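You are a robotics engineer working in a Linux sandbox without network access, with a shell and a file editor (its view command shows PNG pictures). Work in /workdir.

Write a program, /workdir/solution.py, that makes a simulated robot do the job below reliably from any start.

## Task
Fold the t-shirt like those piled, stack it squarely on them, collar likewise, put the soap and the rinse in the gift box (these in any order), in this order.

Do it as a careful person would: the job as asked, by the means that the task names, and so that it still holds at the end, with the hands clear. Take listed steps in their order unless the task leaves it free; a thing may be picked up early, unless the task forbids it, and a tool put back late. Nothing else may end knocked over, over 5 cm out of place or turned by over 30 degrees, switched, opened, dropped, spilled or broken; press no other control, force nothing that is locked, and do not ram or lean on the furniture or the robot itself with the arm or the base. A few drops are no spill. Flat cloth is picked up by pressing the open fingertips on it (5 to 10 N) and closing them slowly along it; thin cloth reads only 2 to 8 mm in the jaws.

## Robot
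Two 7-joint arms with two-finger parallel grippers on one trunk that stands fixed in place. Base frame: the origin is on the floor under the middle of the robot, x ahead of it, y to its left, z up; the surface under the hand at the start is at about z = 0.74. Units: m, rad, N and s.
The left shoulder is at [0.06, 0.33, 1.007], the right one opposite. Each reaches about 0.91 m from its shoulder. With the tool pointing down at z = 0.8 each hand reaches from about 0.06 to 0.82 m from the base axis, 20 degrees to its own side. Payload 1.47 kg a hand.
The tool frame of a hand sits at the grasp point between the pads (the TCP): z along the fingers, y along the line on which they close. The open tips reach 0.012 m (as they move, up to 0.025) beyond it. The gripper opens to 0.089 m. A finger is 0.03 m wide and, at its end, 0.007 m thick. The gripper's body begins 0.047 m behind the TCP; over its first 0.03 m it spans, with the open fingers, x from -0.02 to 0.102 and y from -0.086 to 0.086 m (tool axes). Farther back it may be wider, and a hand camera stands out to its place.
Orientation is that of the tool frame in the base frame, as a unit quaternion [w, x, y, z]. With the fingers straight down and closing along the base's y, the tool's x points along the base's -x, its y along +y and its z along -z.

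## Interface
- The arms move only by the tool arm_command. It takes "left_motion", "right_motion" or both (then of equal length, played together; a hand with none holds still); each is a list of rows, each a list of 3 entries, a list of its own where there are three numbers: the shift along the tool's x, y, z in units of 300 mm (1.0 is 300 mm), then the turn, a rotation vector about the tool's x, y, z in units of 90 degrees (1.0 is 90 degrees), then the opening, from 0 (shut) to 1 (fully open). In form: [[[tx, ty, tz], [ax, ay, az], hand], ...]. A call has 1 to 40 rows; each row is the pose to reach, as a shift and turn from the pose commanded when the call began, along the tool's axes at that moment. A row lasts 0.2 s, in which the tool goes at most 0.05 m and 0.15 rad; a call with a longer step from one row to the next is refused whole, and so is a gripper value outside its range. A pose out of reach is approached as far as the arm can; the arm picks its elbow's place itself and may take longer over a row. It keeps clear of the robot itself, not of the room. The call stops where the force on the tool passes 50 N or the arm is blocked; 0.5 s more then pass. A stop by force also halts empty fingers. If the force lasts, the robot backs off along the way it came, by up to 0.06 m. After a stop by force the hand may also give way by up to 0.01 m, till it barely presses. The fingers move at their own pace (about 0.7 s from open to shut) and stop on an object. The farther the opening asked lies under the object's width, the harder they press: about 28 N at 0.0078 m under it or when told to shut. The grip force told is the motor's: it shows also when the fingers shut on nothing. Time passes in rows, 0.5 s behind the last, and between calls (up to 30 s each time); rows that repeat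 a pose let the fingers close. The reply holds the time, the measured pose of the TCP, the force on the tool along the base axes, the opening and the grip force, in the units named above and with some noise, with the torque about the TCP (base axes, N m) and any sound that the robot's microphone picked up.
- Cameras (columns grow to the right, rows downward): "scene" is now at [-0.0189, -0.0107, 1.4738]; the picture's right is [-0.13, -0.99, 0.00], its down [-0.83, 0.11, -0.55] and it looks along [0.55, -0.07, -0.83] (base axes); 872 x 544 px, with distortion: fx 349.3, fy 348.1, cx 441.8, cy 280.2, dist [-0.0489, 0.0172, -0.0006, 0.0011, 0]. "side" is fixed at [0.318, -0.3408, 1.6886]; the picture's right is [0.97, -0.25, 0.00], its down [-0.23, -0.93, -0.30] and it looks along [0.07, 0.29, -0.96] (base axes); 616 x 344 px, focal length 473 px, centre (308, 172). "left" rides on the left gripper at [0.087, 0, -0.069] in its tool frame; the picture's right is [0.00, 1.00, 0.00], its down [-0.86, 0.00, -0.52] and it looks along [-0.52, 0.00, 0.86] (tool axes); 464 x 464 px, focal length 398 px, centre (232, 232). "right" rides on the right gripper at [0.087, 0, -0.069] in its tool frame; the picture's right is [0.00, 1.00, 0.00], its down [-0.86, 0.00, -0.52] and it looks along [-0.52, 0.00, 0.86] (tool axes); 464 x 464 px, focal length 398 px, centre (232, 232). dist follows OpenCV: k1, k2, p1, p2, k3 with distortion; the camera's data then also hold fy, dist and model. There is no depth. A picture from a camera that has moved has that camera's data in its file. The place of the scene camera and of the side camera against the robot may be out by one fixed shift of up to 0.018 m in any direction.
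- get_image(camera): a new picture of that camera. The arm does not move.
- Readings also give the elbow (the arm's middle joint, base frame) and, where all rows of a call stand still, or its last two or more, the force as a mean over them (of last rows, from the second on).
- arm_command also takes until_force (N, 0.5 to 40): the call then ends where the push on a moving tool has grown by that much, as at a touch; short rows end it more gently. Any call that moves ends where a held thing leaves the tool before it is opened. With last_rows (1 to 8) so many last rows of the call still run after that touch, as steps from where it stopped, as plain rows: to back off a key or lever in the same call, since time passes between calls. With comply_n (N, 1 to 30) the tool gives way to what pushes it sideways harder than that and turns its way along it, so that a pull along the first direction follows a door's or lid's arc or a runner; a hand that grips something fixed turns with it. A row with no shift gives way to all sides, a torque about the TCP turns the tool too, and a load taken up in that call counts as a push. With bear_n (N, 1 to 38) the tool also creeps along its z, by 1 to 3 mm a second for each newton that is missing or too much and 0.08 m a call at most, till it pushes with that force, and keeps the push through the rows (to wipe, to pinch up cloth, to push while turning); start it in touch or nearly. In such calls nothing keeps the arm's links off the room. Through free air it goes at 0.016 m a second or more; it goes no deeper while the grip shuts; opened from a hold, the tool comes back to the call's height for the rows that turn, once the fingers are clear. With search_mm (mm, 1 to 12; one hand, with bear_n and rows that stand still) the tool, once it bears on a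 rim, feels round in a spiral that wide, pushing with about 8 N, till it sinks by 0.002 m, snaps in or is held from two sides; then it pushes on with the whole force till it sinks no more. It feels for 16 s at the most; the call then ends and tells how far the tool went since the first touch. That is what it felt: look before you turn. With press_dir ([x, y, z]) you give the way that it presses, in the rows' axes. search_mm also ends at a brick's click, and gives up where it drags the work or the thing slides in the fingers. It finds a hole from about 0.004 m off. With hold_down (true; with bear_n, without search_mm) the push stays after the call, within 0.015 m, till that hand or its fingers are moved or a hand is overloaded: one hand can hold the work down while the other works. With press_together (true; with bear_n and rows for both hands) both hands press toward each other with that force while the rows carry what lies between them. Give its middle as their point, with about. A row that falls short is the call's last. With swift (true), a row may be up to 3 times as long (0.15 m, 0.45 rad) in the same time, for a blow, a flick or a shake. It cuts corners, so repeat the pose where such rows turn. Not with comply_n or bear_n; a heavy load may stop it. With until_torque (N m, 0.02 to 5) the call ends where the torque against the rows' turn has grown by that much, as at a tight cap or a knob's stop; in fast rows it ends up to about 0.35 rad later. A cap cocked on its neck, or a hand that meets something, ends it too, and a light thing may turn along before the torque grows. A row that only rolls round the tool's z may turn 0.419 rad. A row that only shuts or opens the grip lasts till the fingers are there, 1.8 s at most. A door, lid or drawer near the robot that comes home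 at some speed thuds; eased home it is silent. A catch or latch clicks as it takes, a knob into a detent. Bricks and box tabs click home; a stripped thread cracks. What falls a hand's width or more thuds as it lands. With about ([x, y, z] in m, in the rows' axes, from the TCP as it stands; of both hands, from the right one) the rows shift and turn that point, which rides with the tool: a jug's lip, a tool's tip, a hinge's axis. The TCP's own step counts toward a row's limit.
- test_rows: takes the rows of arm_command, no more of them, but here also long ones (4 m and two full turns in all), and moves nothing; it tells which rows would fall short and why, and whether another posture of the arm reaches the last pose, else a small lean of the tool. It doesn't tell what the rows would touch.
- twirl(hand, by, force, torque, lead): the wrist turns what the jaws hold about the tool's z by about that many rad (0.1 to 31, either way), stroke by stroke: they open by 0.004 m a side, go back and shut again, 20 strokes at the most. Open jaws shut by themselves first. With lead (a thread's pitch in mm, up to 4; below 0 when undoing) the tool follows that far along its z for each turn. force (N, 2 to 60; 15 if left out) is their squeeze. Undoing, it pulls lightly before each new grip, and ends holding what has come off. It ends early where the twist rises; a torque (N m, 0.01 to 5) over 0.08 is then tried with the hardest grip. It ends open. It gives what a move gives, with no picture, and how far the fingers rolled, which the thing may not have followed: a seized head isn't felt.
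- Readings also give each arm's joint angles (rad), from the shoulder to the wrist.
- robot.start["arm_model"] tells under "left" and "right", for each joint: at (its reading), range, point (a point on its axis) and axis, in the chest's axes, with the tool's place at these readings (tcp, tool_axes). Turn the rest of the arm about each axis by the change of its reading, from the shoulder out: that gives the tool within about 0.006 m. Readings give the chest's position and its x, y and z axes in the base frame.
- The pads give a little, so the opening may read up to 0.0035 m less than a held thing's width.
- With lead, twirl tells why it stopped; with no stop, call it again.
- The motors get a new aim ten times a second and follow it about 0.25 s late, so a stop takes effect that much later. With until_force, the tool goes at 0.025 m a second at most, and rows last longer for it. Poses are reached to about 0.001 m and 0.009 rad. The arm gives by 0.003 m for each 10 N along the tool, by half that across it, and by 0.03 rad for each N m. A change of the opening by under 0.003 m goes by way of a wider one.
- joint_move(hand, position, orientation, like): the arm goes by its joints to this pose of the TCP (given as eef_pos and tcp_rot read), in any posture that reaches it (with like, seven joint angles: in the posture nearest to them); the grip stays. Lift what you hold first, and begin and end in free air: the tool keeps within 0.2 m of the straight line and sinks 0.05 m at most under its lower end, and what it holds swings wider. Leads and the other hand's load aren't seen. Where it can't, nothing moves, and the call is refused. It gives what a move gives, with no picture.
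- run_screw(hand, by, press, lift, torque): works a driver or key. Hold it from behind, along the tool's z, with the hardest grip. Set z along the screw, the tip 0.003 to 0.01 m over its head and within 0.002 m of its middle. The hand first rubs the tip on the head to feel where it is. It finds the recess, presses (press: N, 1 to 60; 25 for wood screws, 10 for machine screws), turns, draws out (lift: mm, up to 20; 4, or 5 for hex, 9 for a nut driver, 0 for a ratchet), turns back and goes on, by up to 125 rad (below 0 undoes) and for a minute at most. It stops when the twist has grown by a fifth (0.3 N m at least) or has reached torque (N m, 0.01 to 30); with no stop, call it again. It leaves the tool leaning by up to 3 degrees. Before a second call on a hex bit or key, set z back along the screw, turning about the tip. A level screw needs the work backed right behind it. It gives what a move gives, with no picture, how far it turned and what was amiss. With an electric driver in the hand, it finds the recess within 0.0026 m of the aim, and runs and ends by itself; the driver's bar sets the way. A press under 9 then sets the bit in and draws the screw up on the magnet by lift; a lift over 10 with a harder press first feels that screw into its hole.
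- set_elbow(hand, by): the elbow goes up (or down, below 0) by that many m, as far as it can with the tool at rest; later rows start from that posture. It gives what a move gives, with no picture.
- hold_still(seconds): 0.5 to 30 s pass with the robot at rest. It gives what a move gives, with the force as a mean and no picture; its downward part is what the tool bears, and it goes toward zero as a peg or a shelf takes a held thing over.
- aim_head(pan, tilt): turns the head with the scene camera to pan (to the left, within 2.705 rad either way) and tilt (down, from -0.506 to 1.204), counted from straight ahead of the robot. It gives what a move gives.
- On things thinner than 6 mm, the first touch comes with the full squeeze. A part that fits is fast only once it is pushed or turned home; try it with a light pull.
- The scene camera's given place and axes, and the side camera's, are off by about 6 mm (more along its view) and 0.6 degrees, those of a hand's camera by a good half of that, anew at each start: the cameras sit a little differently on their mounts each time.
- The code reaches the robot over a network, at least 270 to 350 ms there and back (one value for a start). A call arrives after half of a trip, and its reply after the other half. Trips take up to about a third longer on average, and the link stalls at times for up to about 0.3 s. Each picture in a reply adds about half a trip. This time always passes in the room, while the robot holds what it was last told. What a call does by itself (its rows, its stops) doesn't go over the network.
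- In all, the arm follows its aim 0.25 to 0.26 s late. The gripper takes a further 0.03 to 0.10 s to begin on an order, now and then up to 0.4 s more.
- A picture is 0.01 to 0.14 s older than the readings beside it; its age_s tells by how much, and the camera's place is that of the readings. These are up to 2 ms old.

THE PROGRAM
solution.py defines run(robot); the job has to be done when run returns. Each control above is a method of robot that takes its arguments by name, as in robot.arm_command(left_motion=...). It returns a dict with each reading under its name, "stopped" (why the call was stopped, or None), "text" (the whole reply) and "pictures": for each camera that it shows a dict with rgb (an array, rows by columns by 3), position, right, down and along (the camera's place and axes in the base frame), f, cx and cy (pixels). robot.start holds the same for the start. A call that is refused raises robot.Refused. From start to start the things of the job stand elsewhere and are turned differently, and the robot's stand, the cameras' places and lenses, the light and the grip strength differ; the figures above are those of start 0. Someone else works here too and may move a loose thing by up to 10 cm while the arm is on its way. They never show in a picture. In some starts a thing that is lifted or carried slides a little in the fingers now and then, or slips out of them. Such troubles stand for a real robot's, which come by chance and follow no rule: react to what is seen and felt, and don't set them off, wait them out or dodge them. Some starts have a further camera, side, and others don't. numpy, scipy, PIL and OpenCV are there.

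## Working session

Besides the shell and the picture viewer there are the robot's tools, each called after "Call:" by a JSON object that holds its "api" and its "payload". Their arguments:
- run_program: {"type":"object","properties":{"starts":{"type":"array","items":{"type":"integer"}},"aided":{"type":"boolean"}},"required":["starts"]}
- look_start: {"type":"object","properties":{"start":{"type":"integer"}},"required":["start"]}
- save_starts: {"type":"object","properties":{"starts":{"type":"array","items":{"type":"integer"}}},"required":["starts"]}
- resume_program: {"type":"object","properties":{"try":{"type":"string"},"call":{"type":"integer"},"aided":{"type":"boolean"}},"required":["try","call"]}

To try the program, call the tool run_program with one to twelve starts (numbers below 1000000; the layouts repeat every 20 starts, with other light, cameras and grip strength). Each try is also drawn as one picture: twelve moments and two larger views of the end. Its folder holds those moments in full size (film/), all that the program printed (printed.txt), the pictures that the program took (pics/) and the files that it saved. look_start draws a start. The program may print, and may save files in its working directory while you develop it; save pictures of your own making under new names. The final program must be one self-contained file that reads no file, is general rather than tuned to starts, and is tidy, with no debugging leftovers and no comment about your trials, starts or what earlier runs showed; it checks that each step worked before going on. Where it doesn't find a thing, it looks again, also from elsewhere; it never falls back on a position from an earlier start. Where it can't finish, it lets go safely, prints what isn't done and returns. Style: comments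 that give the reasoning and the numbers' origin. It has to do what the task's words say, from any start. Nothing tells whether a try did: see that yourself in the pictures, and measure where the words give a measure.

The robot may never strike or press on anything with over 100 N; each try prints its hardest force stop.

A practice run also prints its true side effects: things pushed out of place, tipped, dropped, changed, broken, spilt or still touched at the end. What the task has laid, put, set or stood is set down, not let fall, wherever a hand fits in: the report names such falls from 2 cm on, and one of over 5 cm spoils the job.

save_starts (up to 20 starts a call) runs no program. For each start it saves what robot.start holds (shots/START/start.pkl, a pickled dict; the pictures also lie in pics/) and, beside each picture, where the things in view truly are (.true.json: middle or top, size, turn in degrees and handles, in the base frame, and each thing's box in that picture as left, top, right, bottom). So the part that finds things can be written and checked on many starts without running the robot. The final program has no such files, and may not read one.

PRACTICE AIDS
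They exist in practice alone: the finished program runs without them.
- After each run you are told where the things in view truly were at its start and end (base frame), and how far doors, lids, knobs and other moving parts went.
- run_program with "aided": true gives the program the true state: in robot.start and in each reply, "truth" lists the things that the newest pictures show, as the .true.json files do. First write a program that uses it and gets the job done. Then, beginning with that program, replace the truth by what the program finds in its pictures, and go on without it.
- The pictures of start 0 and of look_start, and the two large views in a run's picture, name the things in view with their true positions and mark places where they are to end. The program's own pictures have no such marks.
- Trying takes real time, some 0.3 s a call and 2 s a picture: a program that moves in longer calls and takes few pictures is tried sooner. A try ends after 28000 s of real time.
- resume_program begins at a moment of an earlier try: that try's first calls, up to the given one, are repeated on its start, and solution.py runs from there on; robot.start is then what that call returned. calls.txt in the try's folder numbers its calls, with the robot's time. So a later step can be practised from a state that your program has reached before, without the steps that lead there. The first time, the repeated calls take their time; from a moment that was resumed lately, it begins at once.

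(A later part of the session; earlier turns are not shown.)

```bash
cd /workdir; cat src/e_*.py src/f_*.py
```

```text
# ---------------------------------------------------------------- getting about and looking

PARKED = {'left': [0.50, 0.42, 1.0], 'right': [0.50, -0.42, 1.0]}
EASY_POSTURE = [0, 0.2, 0, 1.5, 0, 1.3, 0]
CAMERA_IN_TOOL, CAMERA_SLANT = np.array([0.087, 0, -0.069]), 0.54
HIGH, LOW = 0.58, 0.32
LOOKOUTS = np.array([(0.5, -0.33), (0.55, 0), (0.5, 0.33), (0.65, -0.45), (0.4, -0.15), (0.65, 0.4)])
FINDERS = {'gift box': find_box, 'rinse': find_rinse, 'soap': find_soap}
X = {}


class Bench:
    """The robot at its table, with what it has seen there."""

    def __init__(self, robot):
        self.robot, self.arms = robot, Arms(robot)
        self.gains, self.things = {}, {}
        self.edge = self.lane = self.beside_box = self.box_home = None

    def blocks(self, *without):
        return [block for name, block in self.things.items() if name not in without]

    def lane_beside(self, box):
        """From and to which y the table is free between the box and the pile, whose board stands out a little."""
        return box.corners()[:, 1].max(), self.things['pile'].corners(0.015)[:, 1].min()

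    def routes(self, way):
        """Ways to the goals, the plainest first: up, across and down. One hand may fly higher, go first, or turn apart."""
        hands = list(way)
        orders = [[hands]] + [[[a], [b]] for a, b in itertools.permutations(hands, 2)]
        for lift, turning, order, upper in itertools.product((0, 0.08, 0.16), ('with', 'before', 'after'), orders, hands):
            def aloft(hand, point):
                # Rising toward the shoulder keeps a far hand within reach.
                rise = max(TABLE + HOVER + lift * (hand == upper) - point[2], 0)
                return point + rise * xyz(0.25 * unit(SHOULDER[hand][:2] - point[:2]), 1)
            ups = {h: dict(p=aloft(h, self.arms.tip(h))) for h in hands if self.arms.tip(h)[2] < TABLE + HOVER - 0.01}
            downs = {h: dict(p=way[h]['p']) for h in hands if way[h]['p'][2] < TABLE + HOVER + lift * (h == upper)}
            flight = {h: {**way[h], 'p': aloft(h, np.array(way[h]['p'], float))} for h in hands}
            turns = {h: dict(yaw=flight[h].pop('yaw')) for h in hands if turning != 'with'}
            groups = [hands] if lift == 0 else [[upper], [h for h in hands if h != upper]]
            legs = ([(ups, group) for group in groups] + [(turns, hands)] * (turning == 'before') + [(flight, group) for group in order]
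                    + [(turns, hands)] * (turning == 'after') + [(downs, group) for group in groups[::-1]])
            yield [{'step': 0.075 if goals is flight else 0.035, **{h: goals[h] for h in group if h in goals}}
                   for goals, group in legs if goals.keys() & set(group)]

    def travel(self, way):
        """A brisk move through free air, by the first route that is safe, or else the safest."""
        best = (math.inf, None)
        for route in self.routes(way):
            best = cheapest([best, (self.arms.hazard(route), route)])
            if best[0] == 0:
                break
        if best[0] > 0: log('hazard', round(best[0], 3), len(best[1]))
        return all(self.arms.move(leg, swift=True, tag='travel') for leg in best[1])

    def away(self, hands=HANDS):
        return [hand for hand in hands if norm(self.arms.tip(hand) - PARKED[hand]) > 0.02]

    def park(self, hands=HANDS):
        """Takes the hands to their sides, and unwinds an arm whose upper arm has rolled far from its middle."""
        for _ in range(4):
            if self.away(hands):
                self.travel({h: dict(p=PARKED[h], yaw=math.pi, lean=(0, 0), gap=FULL_GAP) for h in self.away(hands)})
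        if self.away(hands):
            raise Trouble('the arms cannot get clear')
        for hand in hands:
            if abs(self.arms.reply[hand + '_joint angles'][2]) > 0.5:
                self.arms.unwind(hand, EASY_POSTURE)

    def approach(self, way):
        """Travels to the way's goals; by way of the parking places if the arms could meet."""
        if len(set(self.away()) | set(way)) == 2 or any(abs(self.arms.reply[h + '_joint angles'][2]) > 1 for h in way):
            self.park()
        return self.travel(way)

    def picture(self, camera):
        cam = dict(self.robot.get_image(camera=camera)['pictures'][camera])
        for key in ('position', 'right', 'down', 'along'):
            cam[key] = np.array(cam[key], float)
        gain = white_balance(cam['rgb'])
        if gain is not None:
            self.gains[camera] = gain
        cam['gain'] = self.gains.get(camera, np.ones(3))
        return cam

    @staticmethod
    def hand_for(xy):
        return 'left' if xy[1] > 0.1 else 'right'

    def look_down(self, xy, height=HIGH, hand=None, z=TABLE):
        """A picture from straight over a place, or from as near to that as the hand reaches."""
        hand = hand or self.hand_for(xy)
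        toward = unit(SHOULDER[hand][:2] - xy)
        for back in np.arange(0, 0.5, 0.02):
            lean = np.array([CAMERA_SLANT, 0]) - toward * math.atan2(back, height)
            tip = xyz(xy + back * toward, z + height) + attitude(math.pi, lean) @ ([0, 0, TIP] - CAMERA_IN_TOOL)
            if arm_shape(hand, tip, math.pi, lean[None], FULL_GAP)[1][0] < MAX_STRETCH:
                break
        self.approach({hand: dict(p=tip, yaw=math.pi, lean=lean, gap=FULL_GAP)})
        return self.picture(hand)

    def locate(self, name):
        """Finds a thing from close above; where it is not at its last place, from high over the table first."""
        finder, thing = FINDERS[name], self.things.get(name)
        for lookout in [None] + ([thing.centre] if thing else []) + list(LOOKOUTS):
            if lookout is not None:
                thing = finder(self.look_down(lookout), lookout, 0.33)
            for _ in range(3):
                if thing is None:
                    break
                aim = thing.centre
                thing = finder(self.look_down(aim, LOW), aim, 0.16)
                if thing and norm(thing.centre - aim) < 0.02:
                    self.things[name] = thing
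                    log('located', name, thing)
                    return thing
        raise Trouble(f'the {name} is not to be seen')

    def overview(self, z):
        """The whole table from the head, with all dyed cloth marked."""
        self.park()
        view = View(self.picture('scene'), (0.55, 0), 0.7, z, 0.004)
        if not view.dyed().any():
            raise Trouble('no t-shirt is to be seen')
        view.set_cloth(view.dyed())
        return view

    def stock_pose(self, cam, centre, z):
        view = View(cam, centre, 0.26, z)
        if not view.dyed().any():
            return Pose(centre, 0, FRONT, math.inf)
        view.set_cloth(view.dyed())
        return STOCK.find(view, (FRONT,))

    def locate_pile(self):
        """The top shirt's place and collar; its height follows from the parallax between two views."""
        z, aims = TABLE + 0.06, [self.things['pile'].centre] if 'pile' in self.things else []
        for aim in aims + [None] + list(LOOKOUTS[::-1]):
            if aim is None:
                aim = STOCK.find(self.overview(z), (FRONT,)).at(STOCK.anchor)
            cams = [self.look_down(aim + [0, side], 0.5, 'left' if aim[1] > -0.1 else 'right') for side in (0.07, -0.07)]
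            poses = [self.stock_pose(cam, aim, z) for cam in cams]
            if max(pose.misfit for pose in poses) < 0.2:
                seen = np.array([xyz(pose.at(STOCK.anchor), z) for pose in poses])
                heights = np.arange(TABLE, TABLE + 0.16, 0.001)
                points = np.array([[slide(cam, point, h) for cam, point in zip(cams, seen)] for h in heights])
                centre = points[np.argmin(norm(points[:, 0] - points[:, 1]))].mean(0)
                angle = heading(poses[0].ev + poses[1].ev) + STOCK_SKEW
                self.things['pile'] = Block(centre, angle, FOLDED + 0.01, centre[2] + 0.005)
                log('pile', self.things['pile'], poses)
                return self.things['pile']
        raise Trouble('the pile is not to be seen')

    def survey(self):
        self.robot.aim_head(pan=0, tilt=0.95)
        self.arms.move(each(HANDS, z=1.05, yaw=math.pi))
        self.locate_pile()
        # The cutting mat lies along the table's near edge, 0.02 m from it.
        view = View(self.look_down(np.array([0.45, 0]), hand='left'), (0.45, 0))
        self.edge = view.grid[opened(greenish(view.rgb), 2), 0].min() - 0.02
        for name in FINDERS:
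            self.locate(name)
        aim = self.things['gift box'].centre + [0.1, -0.14]
        self.beside_box = View(self.look_down(aim), aim)
        rag = find_rag(self.beside_box)
        if rag:
            self.things['rag'] = rag
        log('survey', self.edge, self.things)
# ---------------------------------------------------------------- soap and rinse

BOX_WALL, BOX_FLOOR = 0.003, TABLE + 0.013
NARROW_LANE, WIDE_LANE = 0.42, 0.465


class Gift:
    """The soap or the rinse, handled by one hand."""

    def __init__(self, bench, name):
        self.bench, self.arms, self.name = bench, bench.arms, name
        self.hand = self.size = self.foot = None
        self.attempts = 0

    def held(self):
        return self.size[1] - 0.008 < self.arms.gap(self.hand) < self.size[1] + 0.006

    def move(self, **goal):
        return self.arms.move({self.hand: goal}, step=0.03, tag=self.name)

    def feel_down(self, near, lowest):
        """Lowers the hand until it touches, slowly from the height near on, and tells the height reached."""
        self.arms.move({self.hand: dict(z=near), 'step': 0.005}, {self.hand: dict(z=lowest), 'step': 0.0015}, until_force=2.5, tag='feel')
        return self.arms.tip(self.hand)[2]

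    def withdraw(self, gap):
        self.move(gap=gap)
        self.move(z=TABLE + 0.14)

    def best_hold(self, thing, height):
        """The way to the thing, the opening, and the thing's size across and along the closing line."""
        others, holds = self.bench.blocks(self.name), [(thing.angle + math.pi / 2, thing.size, 0)]
        if self.name == 'soap':
            holds.append((thing.angle, thing.size[::-1], 0.6))
        elif thing.size[0] == thing.size[1]:
            holds = [(closing, thing.size, 0) for closing in np.arange(8) * math.pi / 8]
        options = []
        for (closing, size, extra), (slack, risk) in itertools.product(holds, ((0.022, 0), (0.013, 0.3))):
            gap = size[1] + slack
            cost, ways, _ = plan([[Stop(xyz(thing.centre, height), closing, pinch=True, gap=gap)]], others, (self.hand,))
            fingers = Block(thing.centre, closing, (gap + 0.014, 0.03), height).corners()
            rim = np.vstack([np.linspace(*fingers[:2], 3), np.linspace(*fingers[2:], 3)])
            room = min(block.distance(rim).min() for block in others)
            options.append((cost + extra + risk + 100 * max(0.012 - room, 0), ways[0], gap, size))
        return cheapest(options)[1:]

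    def pick(self):
        thing = self.bench.things[self.name]
        self.hand, tall = self.bench.hand_for(thing.centre), thing.top > TABLE + 0.06
        self.foot = 0.028 if tall else 0.004
        way, gap, self.size = self.best_hold(thing, TABLE + self.foot)
        self.bench.approach(amended(way, z=TABLE + 0.13, gap=gap))
        # Someone may have moved it while the hand was on its way.
        again = FINDERS[self.name](self.bench.picture(self.hand), thing.centre, 0.08)
        if again is None or norm(again.centre - thing.centre) > 0.014:
            log('moved', again)
            return False
        self.move(z=thing.top + 0.008)
        # Flat things are gripped just above what they lie on, be it the table or a board.
        low = self.feel_down(*((TABLE + self.foot,) * 2 if tall else (TABLE + 0.012, TABLE - 0.008)))
        if low < thing.top - 0.012:
            self.move(z=low + (0 if tall else TIP - tip_reach(gap) + self.foot))
            self.move(gap=0)
            if self.held():
                return True
        self.withdraw(gap)
        return False

    def carry(self, xy, closing):
        """Takes the thing over xy without tilting it, as low as what lies on the way allows."""
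        start, others = self.arms.state[self.hand].copy(), self.bench.blocks(self.name)
        path = np.linspace(start[:2], xy, 20)
        z = max([TABLE + 0.02] + [block.top for block in others if block.distance(path).min() < 0.055]) + 0.018 + self.foot
        goal = xyz(xy, TABLE + 0.01 + self.foot)

        def lean(yaw):
            return norm(start[4:6]) * along(heading(start[4:6]) + yaw - start[3])

        def cost(yaw):
            return twist(self.hand, goal, yaw) + strain(self.hand, goal, yaw, lean(yaw)[None], self.size[1], others)[1][0]
        yaws = np.linspace(start[3], min(closing + math.pi * np.arange(-3.5, 5), key=cost), 6)
        swing = [{self.hand: dict(p=xyz(place, z), yaw=yaw, lean=lean(yaw))} for place, yaw in zip(np.linspace(start[:2], xy, 6), yaws)]
        arrived = self.arms.move(*swing, step=0.03, tag='carry')
        self.bench.things[self.name].centre = self.arms.tip(self.hand)[:2]
        return arrived and self.held()

    def set_down(self, ground, fussy=False):
        """Lowers the thing until it bears, and lets go; if fussy, not where it bears too high up."""
        rest, start = ground + self.foot, self.arms.tip(self.hand)[2]
        if self.held() and self.feel_down(rest + 0.008, rest - 0.025) > rest + 0.016 and fussy and self.held():
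            self.move(z=start)
            return False
        self.withdraw(self.size[1] + 0.01)
        return True

    def free_place(self, *zones):
        """A spot of bare table near the gift box that is out of the zones, within easy reach and roomy for the hand."""
        view, other = self.bench.beside_box, self.bench.things['rinse' if self.name == 'soap' else 'soap']
        bare = np.pad(closed(opened(bare_table(view), 2), 5), 1).astype(np.uint8)
        room = cv2.distanceTransform(bare, cv2.DIST_L2, 5)[1:-1:4, 1:-1:4].ravel() * view.res
        spots = view.grid[::4, ::4].reshape(-1, 2)
        flaws = [5 * (0.05 - room), np.abs(norm(spots - SHOULDER[self.bench.hand_for(view.centre)][:2]) - 0.47) - 0.18,
                 (0.11 - other.distance(spots)) / 2] + [0.065 - block.distance(spots) for block in self.bench.blocks(self.name) + list(zones)]
        return spots[np.argmin(norm(spots - self.bench.things['gift box'].centre) + 15 * np.maximum(flaws, 0).sum(0))]

    def put_down_at(self, spot):
        if self.held():
            self.carry(spot, self.arms.state[self.hand][3] + math.pi / 2)
        self.set_down(TABLE)

    def put_aside(self, *zones):
        """Takes the thing out of the zones that the shirt and the box will sweep."""
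        for _ in range(4):
            spot = self.free_place(*zones)
            here, there = np.min([zone.distance([self.bench.things[self.name].centre, spot]) for zone in zones], 0)
            if here > min(0.03, there - 0.02):
                return
            if self.pick():
                self.put_down_at(spot)
            self.bench.locate(self.name)

    def place_in(self, box):
        """The place and closing line in the box that leave most room round the thing and the opening fingers."""
        length, width = self.size
        rim = np.array([(a * length / 2, b * width / 2) for a in (-1, 0, 1) for b in (-1, 1)]
                       + [(a * 0.015, b * (width / 2 + 0.014)) for a in (-1, 0, 1) for b in (-1, 1)])
        inside = [block for block in self.bench.blocks(self.name, 'gift box') if box.distance(block.centre) < 0]
        steps = np.arange(-0.05, 0.051, 0.002)
        offsets = np.array(list(itertools.product(steps, steps)))
        options = []
        for turn in (math.pi / 2, 0):
            ev = along(box.angle + turn)
            points = (box.centre + offsets @ box.axes)[:, None] + rim @ np.array([ev, left_of(ev)])
            room = np.min([-box.distance(points) - BOX_WALL] + [block.distance(points) for block in inside], 0).min(1)
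            # The first thing goes toward a corner, to leave the other half free.
            merit = room if inside else np.minimum(room, 0.009) + offsets @ [0.1, 0.03]
            options.append((merit.max(), offsets[merit.argmax()], box.angle + turn + math.pi / 2))
        _, offset, closing = max(options, key=lambda option: option[0])
        return box.centre + offset @ box.axes, closing

    def box_stays(self, box):
        """Whether the brown that the hand's camera sees past the fingers still lies within the box's outline."""
        view = View(self.bench.picture(self.hand), box.centre, 0.2, RIM)
        brown = opened(cardboard(view), 3)
        log('box stays', brown.sum(), view.covered_by(box, 0.008)[brown].mean())
        return brown.sum() > 200 and view.covered_by(box, 0.008)[brown].mean() > 0.93

    def packed(self):
        return self.bench.things['gift box'].distance(self.bench.things[self.name].corners(-0.008)).max() < -BOX_WALL

    def pack(self):
        """Tries once to put the thing in the gift box; if the box has moved or is in the way, it goes beside it."""
        box, spot = self.bench.things['gift box'], self.free_place()
        self.attempts += 1
        if self.pick() and not (self.carry(*self.place_in(box)) and self.box_stays(box) and self.set_down(BOX_FLOOR, fussy=True)):
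            self.put_down_at(spot)


def box_berth(bench):
    """Where the gift box is to stand during the folding: in its place, or as near to it as leaves the shirt a lane."""
    box, view = bench.things['gift box'], bench.beside_box
    if np.ptp(bench.lane_beside(box)) > NARROW_LANE:
        return box
    table = cv2.convexHull(view.grid[opened(bare_table(view) | greenish(view.rgb), 6)].astype(np.float32))
    options = [(math.inf, box)]
    for shift in itertools.product(np.arange(-0.2, 0.21, 0.01), np.arange(-0.25, -0.02, 0.01)):
        moved = Block(box.centre + shift, box.angle, box.size, box.top)
        if (moved.corners()[:, 0].min() > bench.edge + 0.02 and all(cv2.pointPolygonTest(table, tuple(c), True) > 0.01 for c in moved.corners())
                and all(min(moved.distance(b.corners()).min(), b.distance(moved.corners()).min()) > 0.02 for b in bench.blocks(*FINDERS))):
            options.append((norm(shift) + 5 * max(WIDE_LANE - np.ptp(bench.lane_beside(moved)), 0), moved))
    return cheapest(options)[1]


def move_box(bench, goal):
    """Carries the empty gift box by the middle of one wall, until a fresh picture shows it at the goal."""
    arms = bench.arms
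    for _ in range(4):
        box = bench.locate('gift box')
        if norm(goal - box.centre) < 0.015:
            return True
        options, others = [], bench.blocks('gift box')
        for axis, side in itertools.product((0, 1), (-1, 1)):
            wall = box.centre + side * box.axes[axis] * (box.size[axis] - BOX_WALL) / 2
            track = [Stop(xyz(xy, TABLE + 0.022), heading(box.axes[axis]), pinch=True, gap=0.03) for xy in (wall, wall + goal - box.centre)]
            cost, ways, hands = plan([track], others)
            room = min(block.distance(stop.point) for block in others for stop in track)
            # A long wall is nearer to the box's middle, so the box sags less.
            options.append((cost + 100 * max(0.04 - room, 0) + (axis == 0), ways[0], hands[0]))
        _, way, hand = cheapest(options)
        path = np.linspace(box.centre, goal, 8)
        lift = max([0.02] + [block.top - TABLE + 0.015 for block in others if block.distance(path).min() < box.size[0] / 2 + 0.01])
        bench.approach(amended(way, z=TABLE + 0.13, gap=0.03))
        arms.move({hand: dict(z=RIM + 0.012)}, tag='box')
        if arms.move(way, step=0.005, until_force=4, tag='box') and arms.move({hand: dict(gap=0)}, tag='box'):
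            arms.move({hand: dict(by=[0, 0, lift])}, {hand: dict(by=xyz(goal - box.centre, 0))}, step=0.02, tag='box')
            arms.move({hand: dict(z=TABLE + 0.035)}, {hand: dict(z=TABLE + 0.008), 'step': 0.002}, step=0.005, until_force=2.5, tag='box')
        arms.move({hand: dict(gap=0.02)}, tag='box')
        arms.move({hand: dict(z=TABLE + 0.14)}, tag='box')
    return False


def fill_box(bench, gifts):
    """Packs until fresh pictures show all gifts in the box; one that failed twice lets the other go first."""
    for attempts_left in range(10, -1, -1):
        for name in FINDERS:
            bench.locate(name)
        missing = [gift for gift in gifts if not gift.packed()]
        if not missing:
            return
        if attempts_left:
            min(missing, key=lambda gift: gift.attempts // 2).pack()
    raise Trouble(' and '.join(gift.name for gift in missing) + ' would not go into the gift box')
```

```bash
cd /workdir; sed -n 1,260p src/g_*.py
```

```text
# ---------------------------------------------------------------- handling the shirt

PINCH_GAP, CARRY_GAP = 0.04, 0.05
GRIP_SPACING = 0.136
PACKET_HEIGHT = 0.018


class Shirt:
    def __init__(self, bench):
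        self.bench, self.arms = bench, bench.arms
        self.spot, self.last_grips, self.trailing, self.face = None, [], None, None
        self.misses = self.hangs_due = 0

    # ---- seeing

    def loose_cloth(self, view):
        """The largest piece of dyed cloth beside the pile, or None."""
        mask = view.dyed() & ~view.covered_by(self.bench.things['pile'], 0.01) & ~view.covered_by(self.bench.things['rinse'])
        parts = blobs(opened(mask & (view.grid[..., 0] > self.bench.edge - 0.05), 1))
        return parts[0] if parts and parts[0].sum() * view.res ** 2 > 0.013 else None

    def look(self, height=HIGH):
        """A view from above with the shirt's outline, taken again until the shirt is well within it."""
        for _ in range(4):
            if self.spot is None:
                view = self.bench.overview(TABLE + 0.02)
                cloth = self.loose_cloth(view)
                self.spot = np.array([self.bench.edge + 0.25, 0]) if cloth is None else view.grid[cloth].mean(0)
            view = View(self.bench.look_down(self.spot, height, 'left' if self.spot[1] > -0.2 else 'right'), self.spot)
            cloth = self.loose_cloth(view)
            if cloth is None:
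                self.spot, height = None, HIGH
                continue
            view.set_cloth(cloth)
            middle = (view.outline.min(0) + view.outline.max(0)) / 2
            off, self.spot = norm(middle - self.spot), middle
            if off < 0.04 or (off < 0.12 and not (grown(cloth, 2) & ~view.seen).any()):
                log('view', view)
                return view
        raise Trouble('the t-shirt is not to be seen')

    def room(self, points):
        """How far points are from the table's edge and the things on it, less the bulge of a finger's links."""
        points = np.asarray(points)
        return np.min([points[..., 0] - self.bench.edge + 0.015] + [block.distance(points) - 0.02 for block in self.bench.blocks()], 0)

    def best_lie(self):
        """Where the shirt is to be folded: on its front, in the middle of the lane, with the collar toward the robot.

        Folded in half from there it heads like the pile. Its hem goes as far out as the hands work well."""
        right, left = self.bench.lane
        spare = max((left - right - 0.54) / 2, 0)
        middle = (left + right) / 2
        return Pose((np.clip(self.bench.edge + 0.475, 0.72, 0.81) + HEM_V, middle - np.clip(middle, -spare, spare)), math.pi, BACK)

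    def middle(self):
        return np.array([self.bench.edge + 0.24, self.best_lie().origin[1]])

    def work_zone(self):
        return Block(self.best_lie().at((0, -0.04)), 0, (0.58, 0.47), TABLE)

    # ---- gripping

    def deeper(self):
        """After a pinch that missed, the next one goes a little farther in from the cloth's rim."""
        return 0.007 * (self.misses % 3)

    def pinch(self, way, gap=PINCH_GAP, thick=0.004, force=6):
        """Presses the open fingertips on the cloth at the way's points and closes them; lets go if that fails."""
        hands = list(way)
        floor = max(goal['p'][2] for goal in way.values()) - (TIP - tip_reach(gap))
        self.misses += 1
        self.bench.park()
        if not self.bench.travel(amended(way, z=floor + LOW_HOVER, gap=gap)):
            return False
        self.arms.move(each(hands, z=floor + thick + 0.005), until_force=5, tag='touch')
        above = max(self.arms.tip(hand)[2] for hand in hands) - floor
        if above < thick + 0.03:
            press = {**each(hands), 'rows': 2 + math.ceil(max(above, 0) / 0.005)}
            if self.arms.move(press, each(hands, gap=0), bear_n=force, tag='pinch') and self.holding(hands) == hands:
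                self.misses = 0
                return True
        self.let_go(hands, gap)
        return False

    def holding(self, hands):
        return [hand for hand in hands if 0.001 < self.arms.gap(hand) < 0.025]

    def haul(self, *ways, **options):
        """Moves with the cloth in hand; after a stop that left all grips whole, goes on from the nearest way."""
        hands = [hand for hand in HANDS if hand in ways[0]]
        if not self.arms.move(*ways, **options) and self.holding(hands) == hands:
            nearest = np.argmin([sum(norm(way[h]['p'] - self.arms.tip(h)) for h in hands) for way in ways])
            if not self.arms.move(*ways[nearest:], **options):
                return False
        return self.holding(hands) == hands

    def let_go(self, hands, gap=PINCH_GAP):
        self.arms.move(each(hands, gap=gap), each(hands, by=[0, 0, 0.035]), tag='release')

    def sweep_off(self, way):
        """Lets go of a rim and leaves for the way's goals, outward first: that smooths the cloth out instead of plucking it up."""
        outward = {h: dict(by=xyz(0.6 * (goal['p'] - self.arms.tip(h)), 0.004), lean=goal['lean']) for h, goal in way.items()}
        self.arms.move(each(way, gap=0.028), outward, way, tag='sweep')

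    def give_up_hold(self, hands):
        """After a slip or a snag: lets the cloth that is still held down toward the middle of the free table."""
        held = self.holding(hands)
        if held:
            self.bench.park([hand for hand in hands if hand not in held])
            shift = self.middle() - np.mean([self.arms.tip(hand)[:2] for hand in held], 0)
            self.arms.move(each(held, by=xyz(shift / 2, 0)),
                           {h: dict(p=xyz(self.arms.tip(h)[:2] + shift, TABLE + 0.04)) for h in held}, tag='give up')
        self.let_go(held or hands)
        self.spot, self.trailing, self.last_grips = None, None, []

    # ---- spreading

    def hang_and_lay(self, grips, closings, span, layouts, square=None):
        """Picks the cloth up at two points, pulls it taut between the hands and lays it out; None if out of reach.

        A layout is (heading of the line from the first grip to the second, path of their middle, extra cost).
        The path begins where the cloth hangs and ends where the hands have left it."""
        grips = np.array(grips)
        middle, line, apart = grips.mean(0), heading(grips[1] - grips[0]), norm(grips[1] - grips[0])
        slack = min(apart, span - 0.03)
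        options = [(IMPOSSIBLE,)]
        for goal, path, extra in sorted(layouts, key=lambda layout: layout[2]):
            if extra > cheapest(options)[0]:
                break
            turn = wrap(goal - line)
            ends = [c + turn + (0 if square is None else wrap(line + square - c, math.pi)) for c in closings]
            tracks = []
            for side, grip, start, end in zip((-0.5, 0.5), grips, closings, ends):
                track = [Stop(xyz(grip, TABLE + 0.002), start, pinch=True, gap=PINCH_GAP), Stop(xyz(grip, TABLE + 0.1), start)]
                for s, rise in ((0.3, 0.6), (0.65, 0.95), (1, 1)):
                    place = middle + s * (path[0][:2] - middle) + side * (apart + s * (slack - apart)) * along(line + s * turn)
                    track.append(Stop(xyz(place, TABLE + rise * (path[0][2] - TABLE)), start + s * (end - start)))
                tracks.append(track + [Stop(p + xyz(side * span * along(goal), 0), end) for p in path[1:]])
            cost, ways, hands = plan(tracks, self.bench.blocks())
            options.append((cost + extra, ways, hands, goal, path))
        log('lay plan', [round(o[0], 1) for o in options[1:]])
        if cheapest(options)[0] >= IMPOSSIBLE:
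            return None
        _, ways, hands, goal, path = cheapest(options)
        self.last_grips, self.trailing = list(grips), None
        if not self.pinch(ways[0]):
            return False
        outward = dict(zip(hands, (xyz(-along(goal), 0), xyz(along(goal), 0))))
        if self.haul(*ways[1:5], tag='lift'):
            self.arms.move({h: dict(by=outward[h] * (span + 0.02 - slack) / 2) for h in hands}, until_force=2.0, tag='stretch')
            # The hands stop a little late, so they give 0.008 m back.
            reached = min((self.arms.tip(hands[1]) - self.arms.tip(hands[0])) @ outward[hands[1]] - 0.008, span)
            rest = [{h: {**way[h], 'p': way[h]['p'] + outward[h] * (reached - span) / 2} for h in hands} for way in ways[5:]]
            if len(self.holding(hands)) == 2 and self.haul(*rest[:-1], tag='lay'):
                self.last_grips, self.trailing = [self.arms.tip(h)[:2] for h in hands], unit((path[0] - path[-1])[:2])
                self.spot = path[-2][:2] + 0.18 * self.trailing
                self.sweep_off(rest[-1])
                return True
        self.give_up_hold(hands)
        return False

    def crosswise(self, path, extras):
        """Layouts across the table. The path holds (y from the middle, height); extras maps (heading, side) to a cost."""
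        limit = np.ptp(self.bench.lane) / 2 - 0.035
        return [(goal, [xyz(self.middle() + [ahead, side * min(y, limit)], TABLE + z) for y, z in path + ((path[-1][0], 0.045),)],
                 extra + 10 * abs(ahead)) for (goal, side), extra in extras.items() for ahead in (0, -0.025, 0.05)]

    def tips(self, view):
        """Grips just inside the cloth's corners that a hand can get at: (point, closing line, bluntness)."""
        inset = 0.015 + self.deeper()
        return [(point + inset * inward, heading(left_of(inward)), blunt) for point, inward, blunt in sharp_tips(view)
                if self.room(point + inset * inward) > 0.025]

    def shake_out(self, view):
        """Hangs the shirt by two of its corners and lays it across the table, to bring the hem to light."""
        def merit(pair):
            (a, _, blunt_a), (b, _, blunt_b) = pair
            if not self.last_grips:
                return norm(a - b) - 0.5 * (blunt_a + blunt_b)
            # Once the shirt is drawn out, neighbouring corners open it; opposite ones only make a rope of it.
            sideways = (view.outline - a) @ left_of(unit(b - a))
            again = all(norm(np.array(self.last_grips) - point).min() < 0.06 for point in (a, b))
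            return min(norm(a - b), 0.3) - 0.5 * (blunt_a + blunt_b) - 1.5 * min(sideways.max(), -sideways.min()) - 0.15 * again
        pairs = [pair for pair in itertools.combinations(self.tips(view), 2) if norm(pair[0][0] - pair[1][0]) > 0.11]
        layouts = self.crosswise(((-0.18, 0.33), (-0.1, 0.29), (0.18, 0.12), (0.15, 0.012)),
                                 dict.fromkeys(itertools.product((0, math.pi), (-1, 1)), 0))
        for pair in sorted(pairs, key=merit, reverse=True)[:4]:
            log('tips', pair)
            grips, closings, _ = zip(*pair)
            if self.hang_and_lay(grips, closings, 0.32, layouts) is not None:
                return
        self.draw_out(view)

    def draw_out(self, view):
        """Hangs the shirt by one point: the corner that hung lowest last time, else the sharpest, else where there is room."""
        tail = np.zeros(2) if self.trailing is None else self.trailing
        tips = sorted(self.tips(view), key=lambda tip: 0.2 * tip[2] - tip[0] @ tail)
        inner = view.grid[opened(view.cloth, 4)]
        for point, closing, _ in tips[:3] + [(inner[np.argmax(self.room(inner))], closing, 0) for closing in (0, math.pi / 2)]:
            if self.hang_from(xyz(point, TABLE + 0.002), closing):
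                return
        raise Trouble('the t-shirt is out of reach')

    def hang_from(self, grip, closing):
        """Lifts the shirt by one point, jerks it open and draws it out aslant over the lane; False if out of reach."""
        near, far, options = self.bench.edge + 0.03, min(self.bench.edge + 0.53, 0.79), []
        for side in (-0.1, 0.1):
            start, end = np.array([near, self.middle()[1] - side]), np.array([far, self.middle()[1] + side])
            path = [xyz(start, TABLE + 0.56), xyz(start, TABLE + 0.5), xyz(end, TABLE + max(0.52 - norm(end - start), 0.04)), xyz(end, TABLE + 0.015)]
            track = [Stop(grip, closing, pinch=True, gap=PINCH_GAP), Stop(xyz((grip[:2] + start) / 2, TABLE + 0.35), closing)]
            options.append(plan([track + [Stop(point, closing) for point in path]], self.bench.blocks()) + (start, end))
        cost, ways, hands, start, end = cheapest(options)
        log('hang', grip, round(cost, 1), hands)
        if cost >= IMPOSSIBLE:
            return False
        if self.pinch(ways[0], thick=0.015):
            jerks = [{**amended(ways[2], by=[0, 0, drop]), 'step': 0.12} for drop in (-0.12, 0, -0.12, 0)]
            if self.haul(*ways[1:3], tag='lift') and self.arms.move(*jerks, swift=True, tag='shake') and self.haul(*ways[3:], tag='lay'):
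                self.let_go(hands)
                self.spot, self.trailing, self.last_grips = (start + end) / 2, unit(start - end), []
                self.hangs_due = max(self.hangs_due - 1, 0)
            else:
                self.give_up_hold(hands)
        return True

    def lay_by_hem(self, corners):
        """Hangs the shirt by the ends of its hem close to the robot and draws it out over the table, front down.

        One finger goes beside the hem, so that the cloth hangs from its very rim and may trail either way."""
        lie = self.best_lie()
        log('hem', corners, lie)
        path = [xyz(np.maximum(lie.at((0, HEM_V + 0.028 + v)), (0.195, -1)), TABLE + z)
                for v, z in ((0.52, 0.47), (0.47, 0.40), (0.10, 0.05), (0, 0.01), (-0.04, 0.045))]
        # If the arms would cross, a quarter turn comes first; it ends with the far corner on the side of the hand that needs it.
        layouts = [(heading(lie.eu), path, 0)] + self.crosswise(((0, 0.45), (-0.14, 0.38), (-0.14, 0.22), (0, 0.05), (0.14, 0.012)),
                                                                {(0, 1): 20, (math.pi, -1): 20})
        return self.hang_and_lay([point + 0.022 * inward + (0.012 + self.deeper()) * up for point, inward, up in corners],
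                                 [heading(up) for _, _, up in corners], 0.285, layouts, square=math.pi / 2)

    def open_hem(self, view, body):
        """The hem's corners, if the lower part of the shirt lies open enough to tell them."""
        guesses = [(SKIRT.refine(view, body), 0.3)] if body.misfit < 0.3 else []
        guesses.append((SKIRT.find(view), 0.22))
        if self.trailing is not None:
            # What trailed behind the hands is most likely the hem, so a poorer match will do there.
            guesses.append((SKIRT.find(view, toward=heading(-self.trailing)), 0.32))
        log('hem guesses', guesses)
        for pose, limit in guesses:
            corners = hem_corners(view, pose)
            if (pose.misfit < limit and 0.22 < norm(corners[0][0] - corners[1][0]) < 0.37
                    and all(self.room(point + 0.025 * inward + 0.012 * up) > 0.022 for point, inward, up in corners)):
                return corners
        return None

    def in_place(self, view, body):
        """Whether the shirt lies at the best lie with a straight hem; a hem that is turned up a little does no harm."""
        lie, hem = self.best_lie(), np.array([extent(view, body, 1, u)[0] for u in (-0.11, 0, 0.11)])
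        off = lie.uv(body.at((0, hem[1]))) - (0, HEM_V)
        log('in place', hem, off)
```

```bash
cd /workdir; sed -n 261,500p src/g_*.py; cat src/h_*.py src/dev.py
```

```text
        return (body.face == BACK and abs(wrap(body.angle - lie.angle)) < 0.3 and np.abs(off).max() < 0.055
                and hem.max() < -0.19 and body.at((0, COLLAR_V))[0] > self.bench.edge - 0.02)

    def spread(self):
        """Works on the shirt until it lies flat on its front at the best lie; returns the view and the pose."""
        hem_lays = 0
        for _ in range(X.get('lays', 20)):
            view = self.look()
            body = BODY.find(view)
            log('fit', body, view.cloth.sum() * view.res ** 2)
            if body.misfit < 0.06 + 0.02 * hem_lays and self.in_place(view, body):
                return view, body
            corners = self.open_hem(view, body)
            laid = self.lay_by_hem(corners) if corners and self.misses < 3 else None
            if laid is not None:
                hem_lays, self.trailing, self.hangs_due = hem_lays + laid, None, 0
                continue
            # A rope stays one between two hands. What hangs lowest from one hand is a true corner, so two such hangs undo it.
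            if self.last_grips and rectangle(view.outline, TABLE).size[1] < 0.18:
                self.hangs_due = 2
            (self.draw_out if self.hangs_due else self.shake_out)(view)
        raise Trouble('the t-shirt would not lie flat')

    # ---- folding

    def fold_track(self, edge, end, land, gap, lengthwise=False):
        """The Stops that take the cloth's rim at edge, with one finger beside it, and lay it on the point end.

        A hand that closes along the rim instead can lean out of the other arm's way."""
        way, inset = unit(end - edge), gap / 2 - 0.006
        travel = max(norm(end - edge) - 2 * inset - 0.002 - 0.06 * lengthwise, 0.045)
        start, closing = edge + inset * way, heading(way) + lengthwise * math.pi / 2
        track = [Stop(xyz(start, TABLE + 0.002), closing, pinch=True, gap=gap, tilt=0 if lengthwise else 0.045)]
        for angle in np.linspace(0, math.pi, 6)[1:]:
            # A flattened arc keeps the cloth slack, so that the part on the table is not dragged.
            s = ((1 - math.cos(angle)) / 2 + angle / math.pi) / 2
            height = 0.004 + land * s + 0.39 * math.sin(angle) * travel
            track.append(Stop(xyz(start + s * travel * way, TABLE + height), closing))
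        return track + [Stop(track[-1].point + xyz(0.04 * way * (not lengthwise), 0.033), closing, gap=0.028)]

    def fold_over(self, choices, gap, thick, force):
        """Makes the cheapest of the folds (tracks, extra cost)."""
        options = [(IMPOSSIBLE, None, None, -1)]
        for i, (tracks, extra) in enumerate(sorted(choices, key=lambda choice: choice[1])):
            if extra < cheapest(options)[0]:
                cost, ways, hands = plan(tracks, self.bench.blocks())
                options.append((cost + extra, ways, hands, extra))
        cost, ways, hands, extra = cheapest(options)
        log('fold plan', round(cost, 2), 'extra', extra, hands)
        if ways and self.pinch(ways[0], gap, thick, force):
            if self.haul(*ways[1:-1], tag='fold'):
                return self.sweep_off(ways[-1])
            # After a slip the other hand goes to the nearer end of its arc.
            self.arms.move(min(amended(ways[0], z=TABLE + 0.012), ways[-2],
                               key=lambda goal: sum(norm(goal[h]['p'] - self.arms.tip(h)) for h in hands)), tag='rescue')
            self.let_go(hands)

    def loose_rim(self, view, pose, side, beyond, best, shifts):
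        """A grip (u, v) near v = best where one side of the shirt reaches beyond a line, or None.

        Where the rim lies too near to the box or the pile, the grip moves along it or in from it."""
        trials = [(2 * inside + abs(shift) - 2 * side * u, (u - side * inside, best + shift))
                  for shift in shifts for u in [extent(view, pose, 0, best + shift)[int(side > 0)]] for inside in np.arange(0, 0.08, 0.005)]
        places = np.array([place for _, place in sorted(trials)])
        free = places[(side * places[:, 0] > beyond) & (self.room(pose.at(places - [side * 0.014, 0])) > 0.03)]
        return tuple(free[0]) if len(free) else None

    def fold_side(self, view, pose, side, crease):
        """Folds one side in at u = side * crease, by the sleeve and near the hem, and again what still stands out by much."""
        def track(rim, lengthwise=False):
            return self.fold_track(pose.at(rim), pose.at((2 * side * crease - rim[0], rim[1])), 0.008, gap, lengthwise)
        for margin in (0.022, 0.022, 0.03, 0.04, 0.04):
            uv, gap = pose.uv(view.outline), PINCH_GAP + 2 * self.deeper()
            low = uv[np.argmax(np.where(uv[:, 1] < -0.12, side * uv[:, 0] - 1.3 * uv[:, 1], -9)), 1] + 0.022
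            high = np.clip(uv[np.argmax(np.where(np.abs(uv[:, 1] - 0.06) < 0.08, side * uv[:, 0], -9)), 1] - 0.012, 0.02, 0.10)
            sleeve = self.loose_rim(view, pose, side, crease + margin, high, np.arange(-0.06, 0.061, 0.006))
            hems = [(rim, 40 * up) for up in (0, 0.025, 0.05, 0.075)
                    for rim in [self.loose_rim(view, pose, side, crease + margin, low + up, np.arange(0, 0.025, 0.006))] if rim]
            choices = [([track(hem)], 30 + extra) for hem, extra in hems]
            if sleeve:
                choices += [([track(sleeve)], 20)] + [([track(hem), track(sleeve, lengthwise)], extra + X.get('lengthwise', 2) * lengthwise)
                                                      for hem, extra in hems for lengthwise in (False, True)]
            if not choices:
                break
            log('rims', np.round(hems[0][0], 3) if hems else None, sleeve and np.round(sleeve, 3), crease)
            self.fold_over(choices, gap, 0.004, 6)
            view = self.look()
            report(view, pose, 'side')
        return view

    def fold_half(self, view, pose):
        """Lays the collar end on the hem end, which turns the front up; less far where the arms would fall short."""
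        for _ in range(4):
            across = np.median([extent(view, pose, 0, v) for v in (0.04, 0.08, 0.11)], 0)
            # The stiff collar slips from a pinch, so the hands grip beside it.
            middle, best = across.mean(), np.clip(np.ptp(across) - 0.045, 0.124, 0.15)
            target = np.median([extent(view, pose, 0, v).mean() for v in (-0.2, -0.16, -0.12)])
            hem, neck = extent(view, pose, 1, middle, 0.07)
            if neck - hem < 0.32:
                break
            mirror, gap, choices = min(2 * (neck - FOLDED[0]), hem + neck), X.get('hg', 0.056) + 2 * self.deeper(), []
            for short, spacing in itertools.product((0, 0.015, 0.03, 0.05), (best, GRIP_SPACING)):
                shoulders = [(middle + u, extent(view, pose, 1, middle + u, 0.003)[1]) for u in (-spacing / 2, spacing / 2)]
                choices.append(([self.fold_track(pose.at((u, v)), pose.at((u - middle + target, mirror - v + short)), 0.014, gap)
                                 for u, v in shoulders], 150 * short + 1.5 * (spacing != best)))
            self.fold_over(choices, gap, 0.009, 8)
            self.spot = pose.at((0, -0.13))
            view = self.look(0.5)
            report(view, pose, 'half')
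        return view

    def fold(self, leeway):
        """Folds the shirt in thirds and then in half; returns the packet, or None if it is not like the stock."""
        view, pose = self.spread()
        report(view, pose, 'flat')
        half = FOLDED[1] / 2

        def right_crease():
            return -np.median([extent(view, pose, 0, v)[0] for v in (-0.2, -0.12, -0.04, 0.04, 0.1)])
        view = self.fold_side(view, pose, -1, half)
        # The fold may have dragged the shirt; its open half tells where it lies now.
        shifted = LEFT_HALF.refine(view, pose)
        log('shifted', shifted)
        if shifted.misfit < 0.25:
            pose = shifted
        view = self.fold_side(view, pose, 1, np.clip(FOLDED[1] - right_crease(), half - 0.015, half + 0.005))
        view = self.fold_side(view, pose, -1, max(right_crease(), half - 0.005))
        view = self.fold_half(view, pose)
        return self.packet(view, leeway)

    def packet(self, view, leeway):
        """The folded shirt as a Block headed toward its collar, if size, shape and face are those of the stock."""
        face, outline = STOCK.find(view, (FRONT,)), rectangle(view.outline, TABLE + PACKET_HEIGHT)
        angle = face.angle + wrap(outline.angle - face.angle, math.pi / 2) / 2
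        local = Pose(outline.centre, angle, FRONT)
        across = np.median([extent(view, local, 0, v) for v in np.linspace(-0.08, 0.06, 6)], 0)
        lengthwise = np.array([np.median([extent(view, local, 1, u)[0] for u in (-0.05, 0, 0.05)]), extent(view, local, 1, 0, 0.07)[1]])
        packet = Block(local.at((across.mean(), lengthwise.mean())), angle, (np.ptp(lengthwise), np.ptp(across)), outline.top)
        stray = packet.distance(view.outline).max()
        log('packet', packet, face, 'stray', stray)
        self.face = face.uv(packet.centre), packet.angle - face.angle
        log('face', self.face)
        flaws = (face.misfit / 0.3, *np.abs(packet.size - FOLDED) / 0.028, stray / 0.025, abs(self.face[0][0]) / 0.025, abs(self.face[1]) / 0.1)
        return packet if max(flaws) < leeway else None

    # ---- stacking

    def plan_carry(self, packet, angle, beyond, short):
        """The hands' ways with the packet, to lie at this heading and so much short of the pile's middle.

        It hangs down so far beyond the pile's far edge before it is drawn back over it."""
        pile, base, inset = self.bench.things['pile'], packet.top - PACKET_HEIGHT, CARRY_GAP / 2 - 0.007
        reach, turn = packet.size[0] - 2 * inset, wrap(angle - packet.angle)
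        grip = packet.centre - along(packet.angle) * (packet.size[0] / 2 - inset)
        goal = pile.centre - along(angle) * (packet.size[0] / 2 - 2 * inset + short - X.get('ahead', 0.008))
        rise = [xyz(grip + along(packet.angle) * reach * d, base + 0.002 + reach * h) for d, h in ((0, 0), (0.08, 0.3), (0.35, 0.8))]
        flight = [xyz(xy, pile.top + reach + 0.045) for xy in np.linspace(grip + 0.6 * reach * along(packet.angle),
                                                                         goal + (reach - 0.008 + beyond) * along(angle), 3)]
        arc = (((reach - 0.008 + beyond) / reach, 0.8), (0.65, 0.65), (0.25, 0.3), (0.08, 0.08)) if beyond else ((0.9, 0.97), (0.6, 0.78), (0.25, 0.42), (0.06, 0.1))
        fall = [xyz(goal + along(angle) * reach * d, pile.top + X.get('drop', 0.02) + reach * h) for d, h in (*arc, (0, 0.02), (-0.09, 0.17))]
        headings = packet.angle + turn * np.array([0, 0, 0, 0, 0.5] + [1] * 7)
        return plan([[Stop(point + xyz(side * GRIP_SPACING * left_of(along(a)), 0), a, *((True, CARRY_GAP, 0.2) if point is rise[0] else ()))
                      for point, a in zip(rise + flight + fall, headings)] for side in (0.5, -0.5)], self.bench.blocks())

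    def stack(self, packet):
        """Lifts the packet by the ends of its fold, which keeps it shut and flat, and draws it onto the pile.

        Where the far hand falls short, the packet is let down directly, then a little askew or short."""
        pile, options = self.bench.things['pile'], [(IMPOSSIBLE, None, None, None)]
        for (beyond, short, extra), skew in itertools.product(((0.03, 0, 0), (0, 0, 4), (0, 0.012, 9)), (0, -0.06, 0.06, -0.12, 0.12)):
            extra += 600 * skew ** 2
            if extra < cheapest(options)[0]:
                cost, ways, hands = self.plan_carry(packet, pile.angle + skew, beyond, short)
                options.append((cost + extra, ways, hands, (beyond, short, skew)))
        cost, ways, hands, what = cheapest(options)
        log('carry plan', round(cost, 2), hands, what)
        if not (ways and self.pinch(ways[0], CARRY_GAP, PACKET_HEIGHT)):
            return False
        if self.haul(*ways[1:6], tag='carry') and self.haul(*ways[6:-1], step=0.03, tag='lay'):
            # The fold is lowered until it bears, but not pressed: the stock slides easily on its board.
            if min(self.arms.force(hand)[2] for hand in hands) < 1.5:
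                self.arms.move(each(hands, by=[0, 0, -0.012]), step=0.002, until_force=1.5, tag='settle')
            self.arms.move(each(hands, gap=0.03), each(hands, by=[0, 0, 0.008]), ways[-1], step=0.02, tag='release')
            return True
        self.give_up_hold(hands)
        return False

    def packet_on_pile(self, packet, leeway):
        """Among the stock the packet has no outline of its own, so its spiral tells where it lies."""
        pile = self.bench.things['pile']
        z = pile.top + PACKET_HEIGHT - 0.005
        view = View(self.bench.look_down(pile.centre, 0.45, z=z), pile.centre, z=z)
        if not view.dyed().any():
            return None
        view.set_cloth(blobs(view.dyed())[0])
        face, (middle, skew) = STOCK.find(view, (FRONT,)), self.face
        laid = Block(face.at(middle), face.angle + skew, packet.size, pile.top + PACKET_HEIGHT)
        stray = np.minimum(pile.distance(view.outline), laid.distance(view.outline)).max()
        log('view', view)
        log('stacked', face, laid, 'off', (laid.centre - pile.centre) @ pile.axes.T, math.degrees(wrap(laid.angle - pile.angle)), 'stray', stray)
        return laid if face.misfit < 0.3 * leeway and stray < 0.025 * leeway else None

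    def on_table(self):
        self.spot = None
        return self.loose_cloth(self.bench.overview(TABLE + 0.02)) is not None

    def stack_squarely(self, packet, leeway):
        pile = self.bench.locate_pile()
        for lenience in (1, 1.25, 1.5):
            laid = self.stack(packet) or packet.top > pile.top
            if self.on_table():
                packet = self.packet(self.look(0.5), leeway)
            else:
                packet = self.packet_on_pile(packet, leeway) if laid else None
                if packet and max(norm(packet.centre - pile.centre) / 0.03, abs(wrap(packet.angle - pile.angle)) / 0.2) < lenience:
                    return True
            if packet is None:
                break
        return False

    def fold_and_stack(self):
        """A fold or a stack that fails the check is shaken open and done again, with a milder check each time."""
        for leeway in X.get('leeways', (1, 1.25, 1.5, 2)):
            if leeway > 1:
                pile, self.trailing, self.hangs_due = self.bench.things['pile'], None, 2
                if not self.on_table():
                    self.hang_from(xyz(pile.centre + 0.07 * pile.axes[0], pile.top), pile.angle)
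            packet = self.fold(leeway)
            if packet and self.stack_squarely(packet, leeway):
                return
        raise Trouble('the t-shirt would not come to lie folded on the pile')
# ---------------------------------------------------------------- the job

def work(robot):
    bench = Bench(robot)
    shirt, soap, rinse = Shirt(bench), Gift(bench, 'soap'), Gift(bench, 'rinse')

    def prepare():
        bench.survey()
        box, berth = bench.things['gift box'], box_berth(bench)
        bench.lane = bench.lane_beside(berth)
        log('berth', bench.lane, berth)
        for gift in (rinse, soap):
            gift.put_aside(shirt.work_zone(), *([] if berth is box else [berth]))
        if berth is not box:
            bench.box_home = box.centre
            move_box(bench, berth.centre)
            bench.lane = bench.lane_beside(bench.things['gift box'])

    def pack():
        if bench.box_home is not None and not move_box(bench, bench.box_home):
            print('The gift box could not be put back in its place.')
        fill_box(bench, [soap, rinse])

    # The soap goes in first: the gripper's body would meet a bottle that stands in the box.
    steps = [('look over the table and make room', prepare), ('fold the t-shirt and stack it on the pile', shirt.fold_and_stack),
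             ('put the soap and the rinse in the gift box', pack)]
    if X.get('nocloth'): del steps[1]
    try:
        while steps:
            steps[0][1]()
            steps.pop(0)
    except (Trouble, robot.Refused) as trouble:
        print(f'Stopped: {trouble}. Not done: ' + '; '.join(name for name, _ in steps) + '.')
    bench.park()
import os, time, pickle
N = int(os.getcwd().split('start')[-1].split('_')[0]) if 'start' in os.getcwd() else 0
T0 = time.time(); NV = [0]
def P(*a):
    with open('log.txt', 'a') as f: print(*a, file=f)
def log(*a):
    if a and isinstance(a[0], Arms):
        s = a[0]; L = s.reply
        def one(h):
            st = s.state[h]; e = arm_shape(h, st[:3], st[3], st[None, 4:6], 0.04)[0][0, -2]
            return f"{h[0]}:{np.round(st[:3],3).tolist()} y={st[3]:.2f} l={np.round(st[4:6],2).tolist()} g={s.gap(h):.4f} F={s.force(h).tolist()} e={norm(e-L[h+'_elbow']):.2f}"
        R = {h: a[3].get(h) or [s.state[h]] * len(next(iter(a[3].values()))) for h in HANDS}
        def cl(p, q):
            B = [arm_shape(h, r[:3], r[3], r[None, 4:6], r[6])[0][0] for h, r in zip(HANDS, (p, q))]
            return (norm(B[0][:, None] - B[1]) - RADII[:, None] - RADII).min()
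        c = min(cl(p, q) for p, q in zip(R['left'], R['right']))
        P(f"c={c:.2f}[{time.time()-T0:5.0f}s t={L['t']:.1f}] {a[1]} {'STOP' if L['stopped'] else ''}{' SHORT' if a[2] else ''}", one('left'), one('right'))
        for l in L['text'].split('\n'):
            if l and not any(l.startswith(k) for k in ('t:', 'left_', 'right_', 'chest', 'head pan', 'left joints', 'right joints')): P('   >', l[:200])
    elif a and a[0] == 'view':
        if time.time() - T0 > X.get('limit', 1e9): X['limit'] = 1e9; late = True
        else: late = False
        v = a[1]; im = np.clip(v.rgb, 0, 255).astype(np.uint8).copy()
        cv2.imwrite(f'view{NV[0]:02d}.png', im[..., ::-1]); pickle.dump((v.cam, v.centre, v.z), open(f'view{NV[0]:02d}.pkl', 'wb')); P('view', NV[0], np.round(v.centre, 3)); NV[0] += 1
        if late: raise Trouble('dev time limit')
    else:
        with np.printoptions(precision=3, suppress=True): P(*a)
def report(view, pose, tag):
    log(tag, pose, '\n   u:', {v: np.round(extent(view, pose, 0, v) * 1000).tolist() for v in (-0.24, -0.18, -0.12, -0.06, 0, 0.06, 0.11)},
        '\n   v:', {u: np.round(extent(view, pose, 1, u) * 1000).tolist() for u in (-0.14, -0.07, 0, 0.07, 0.14)})
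```

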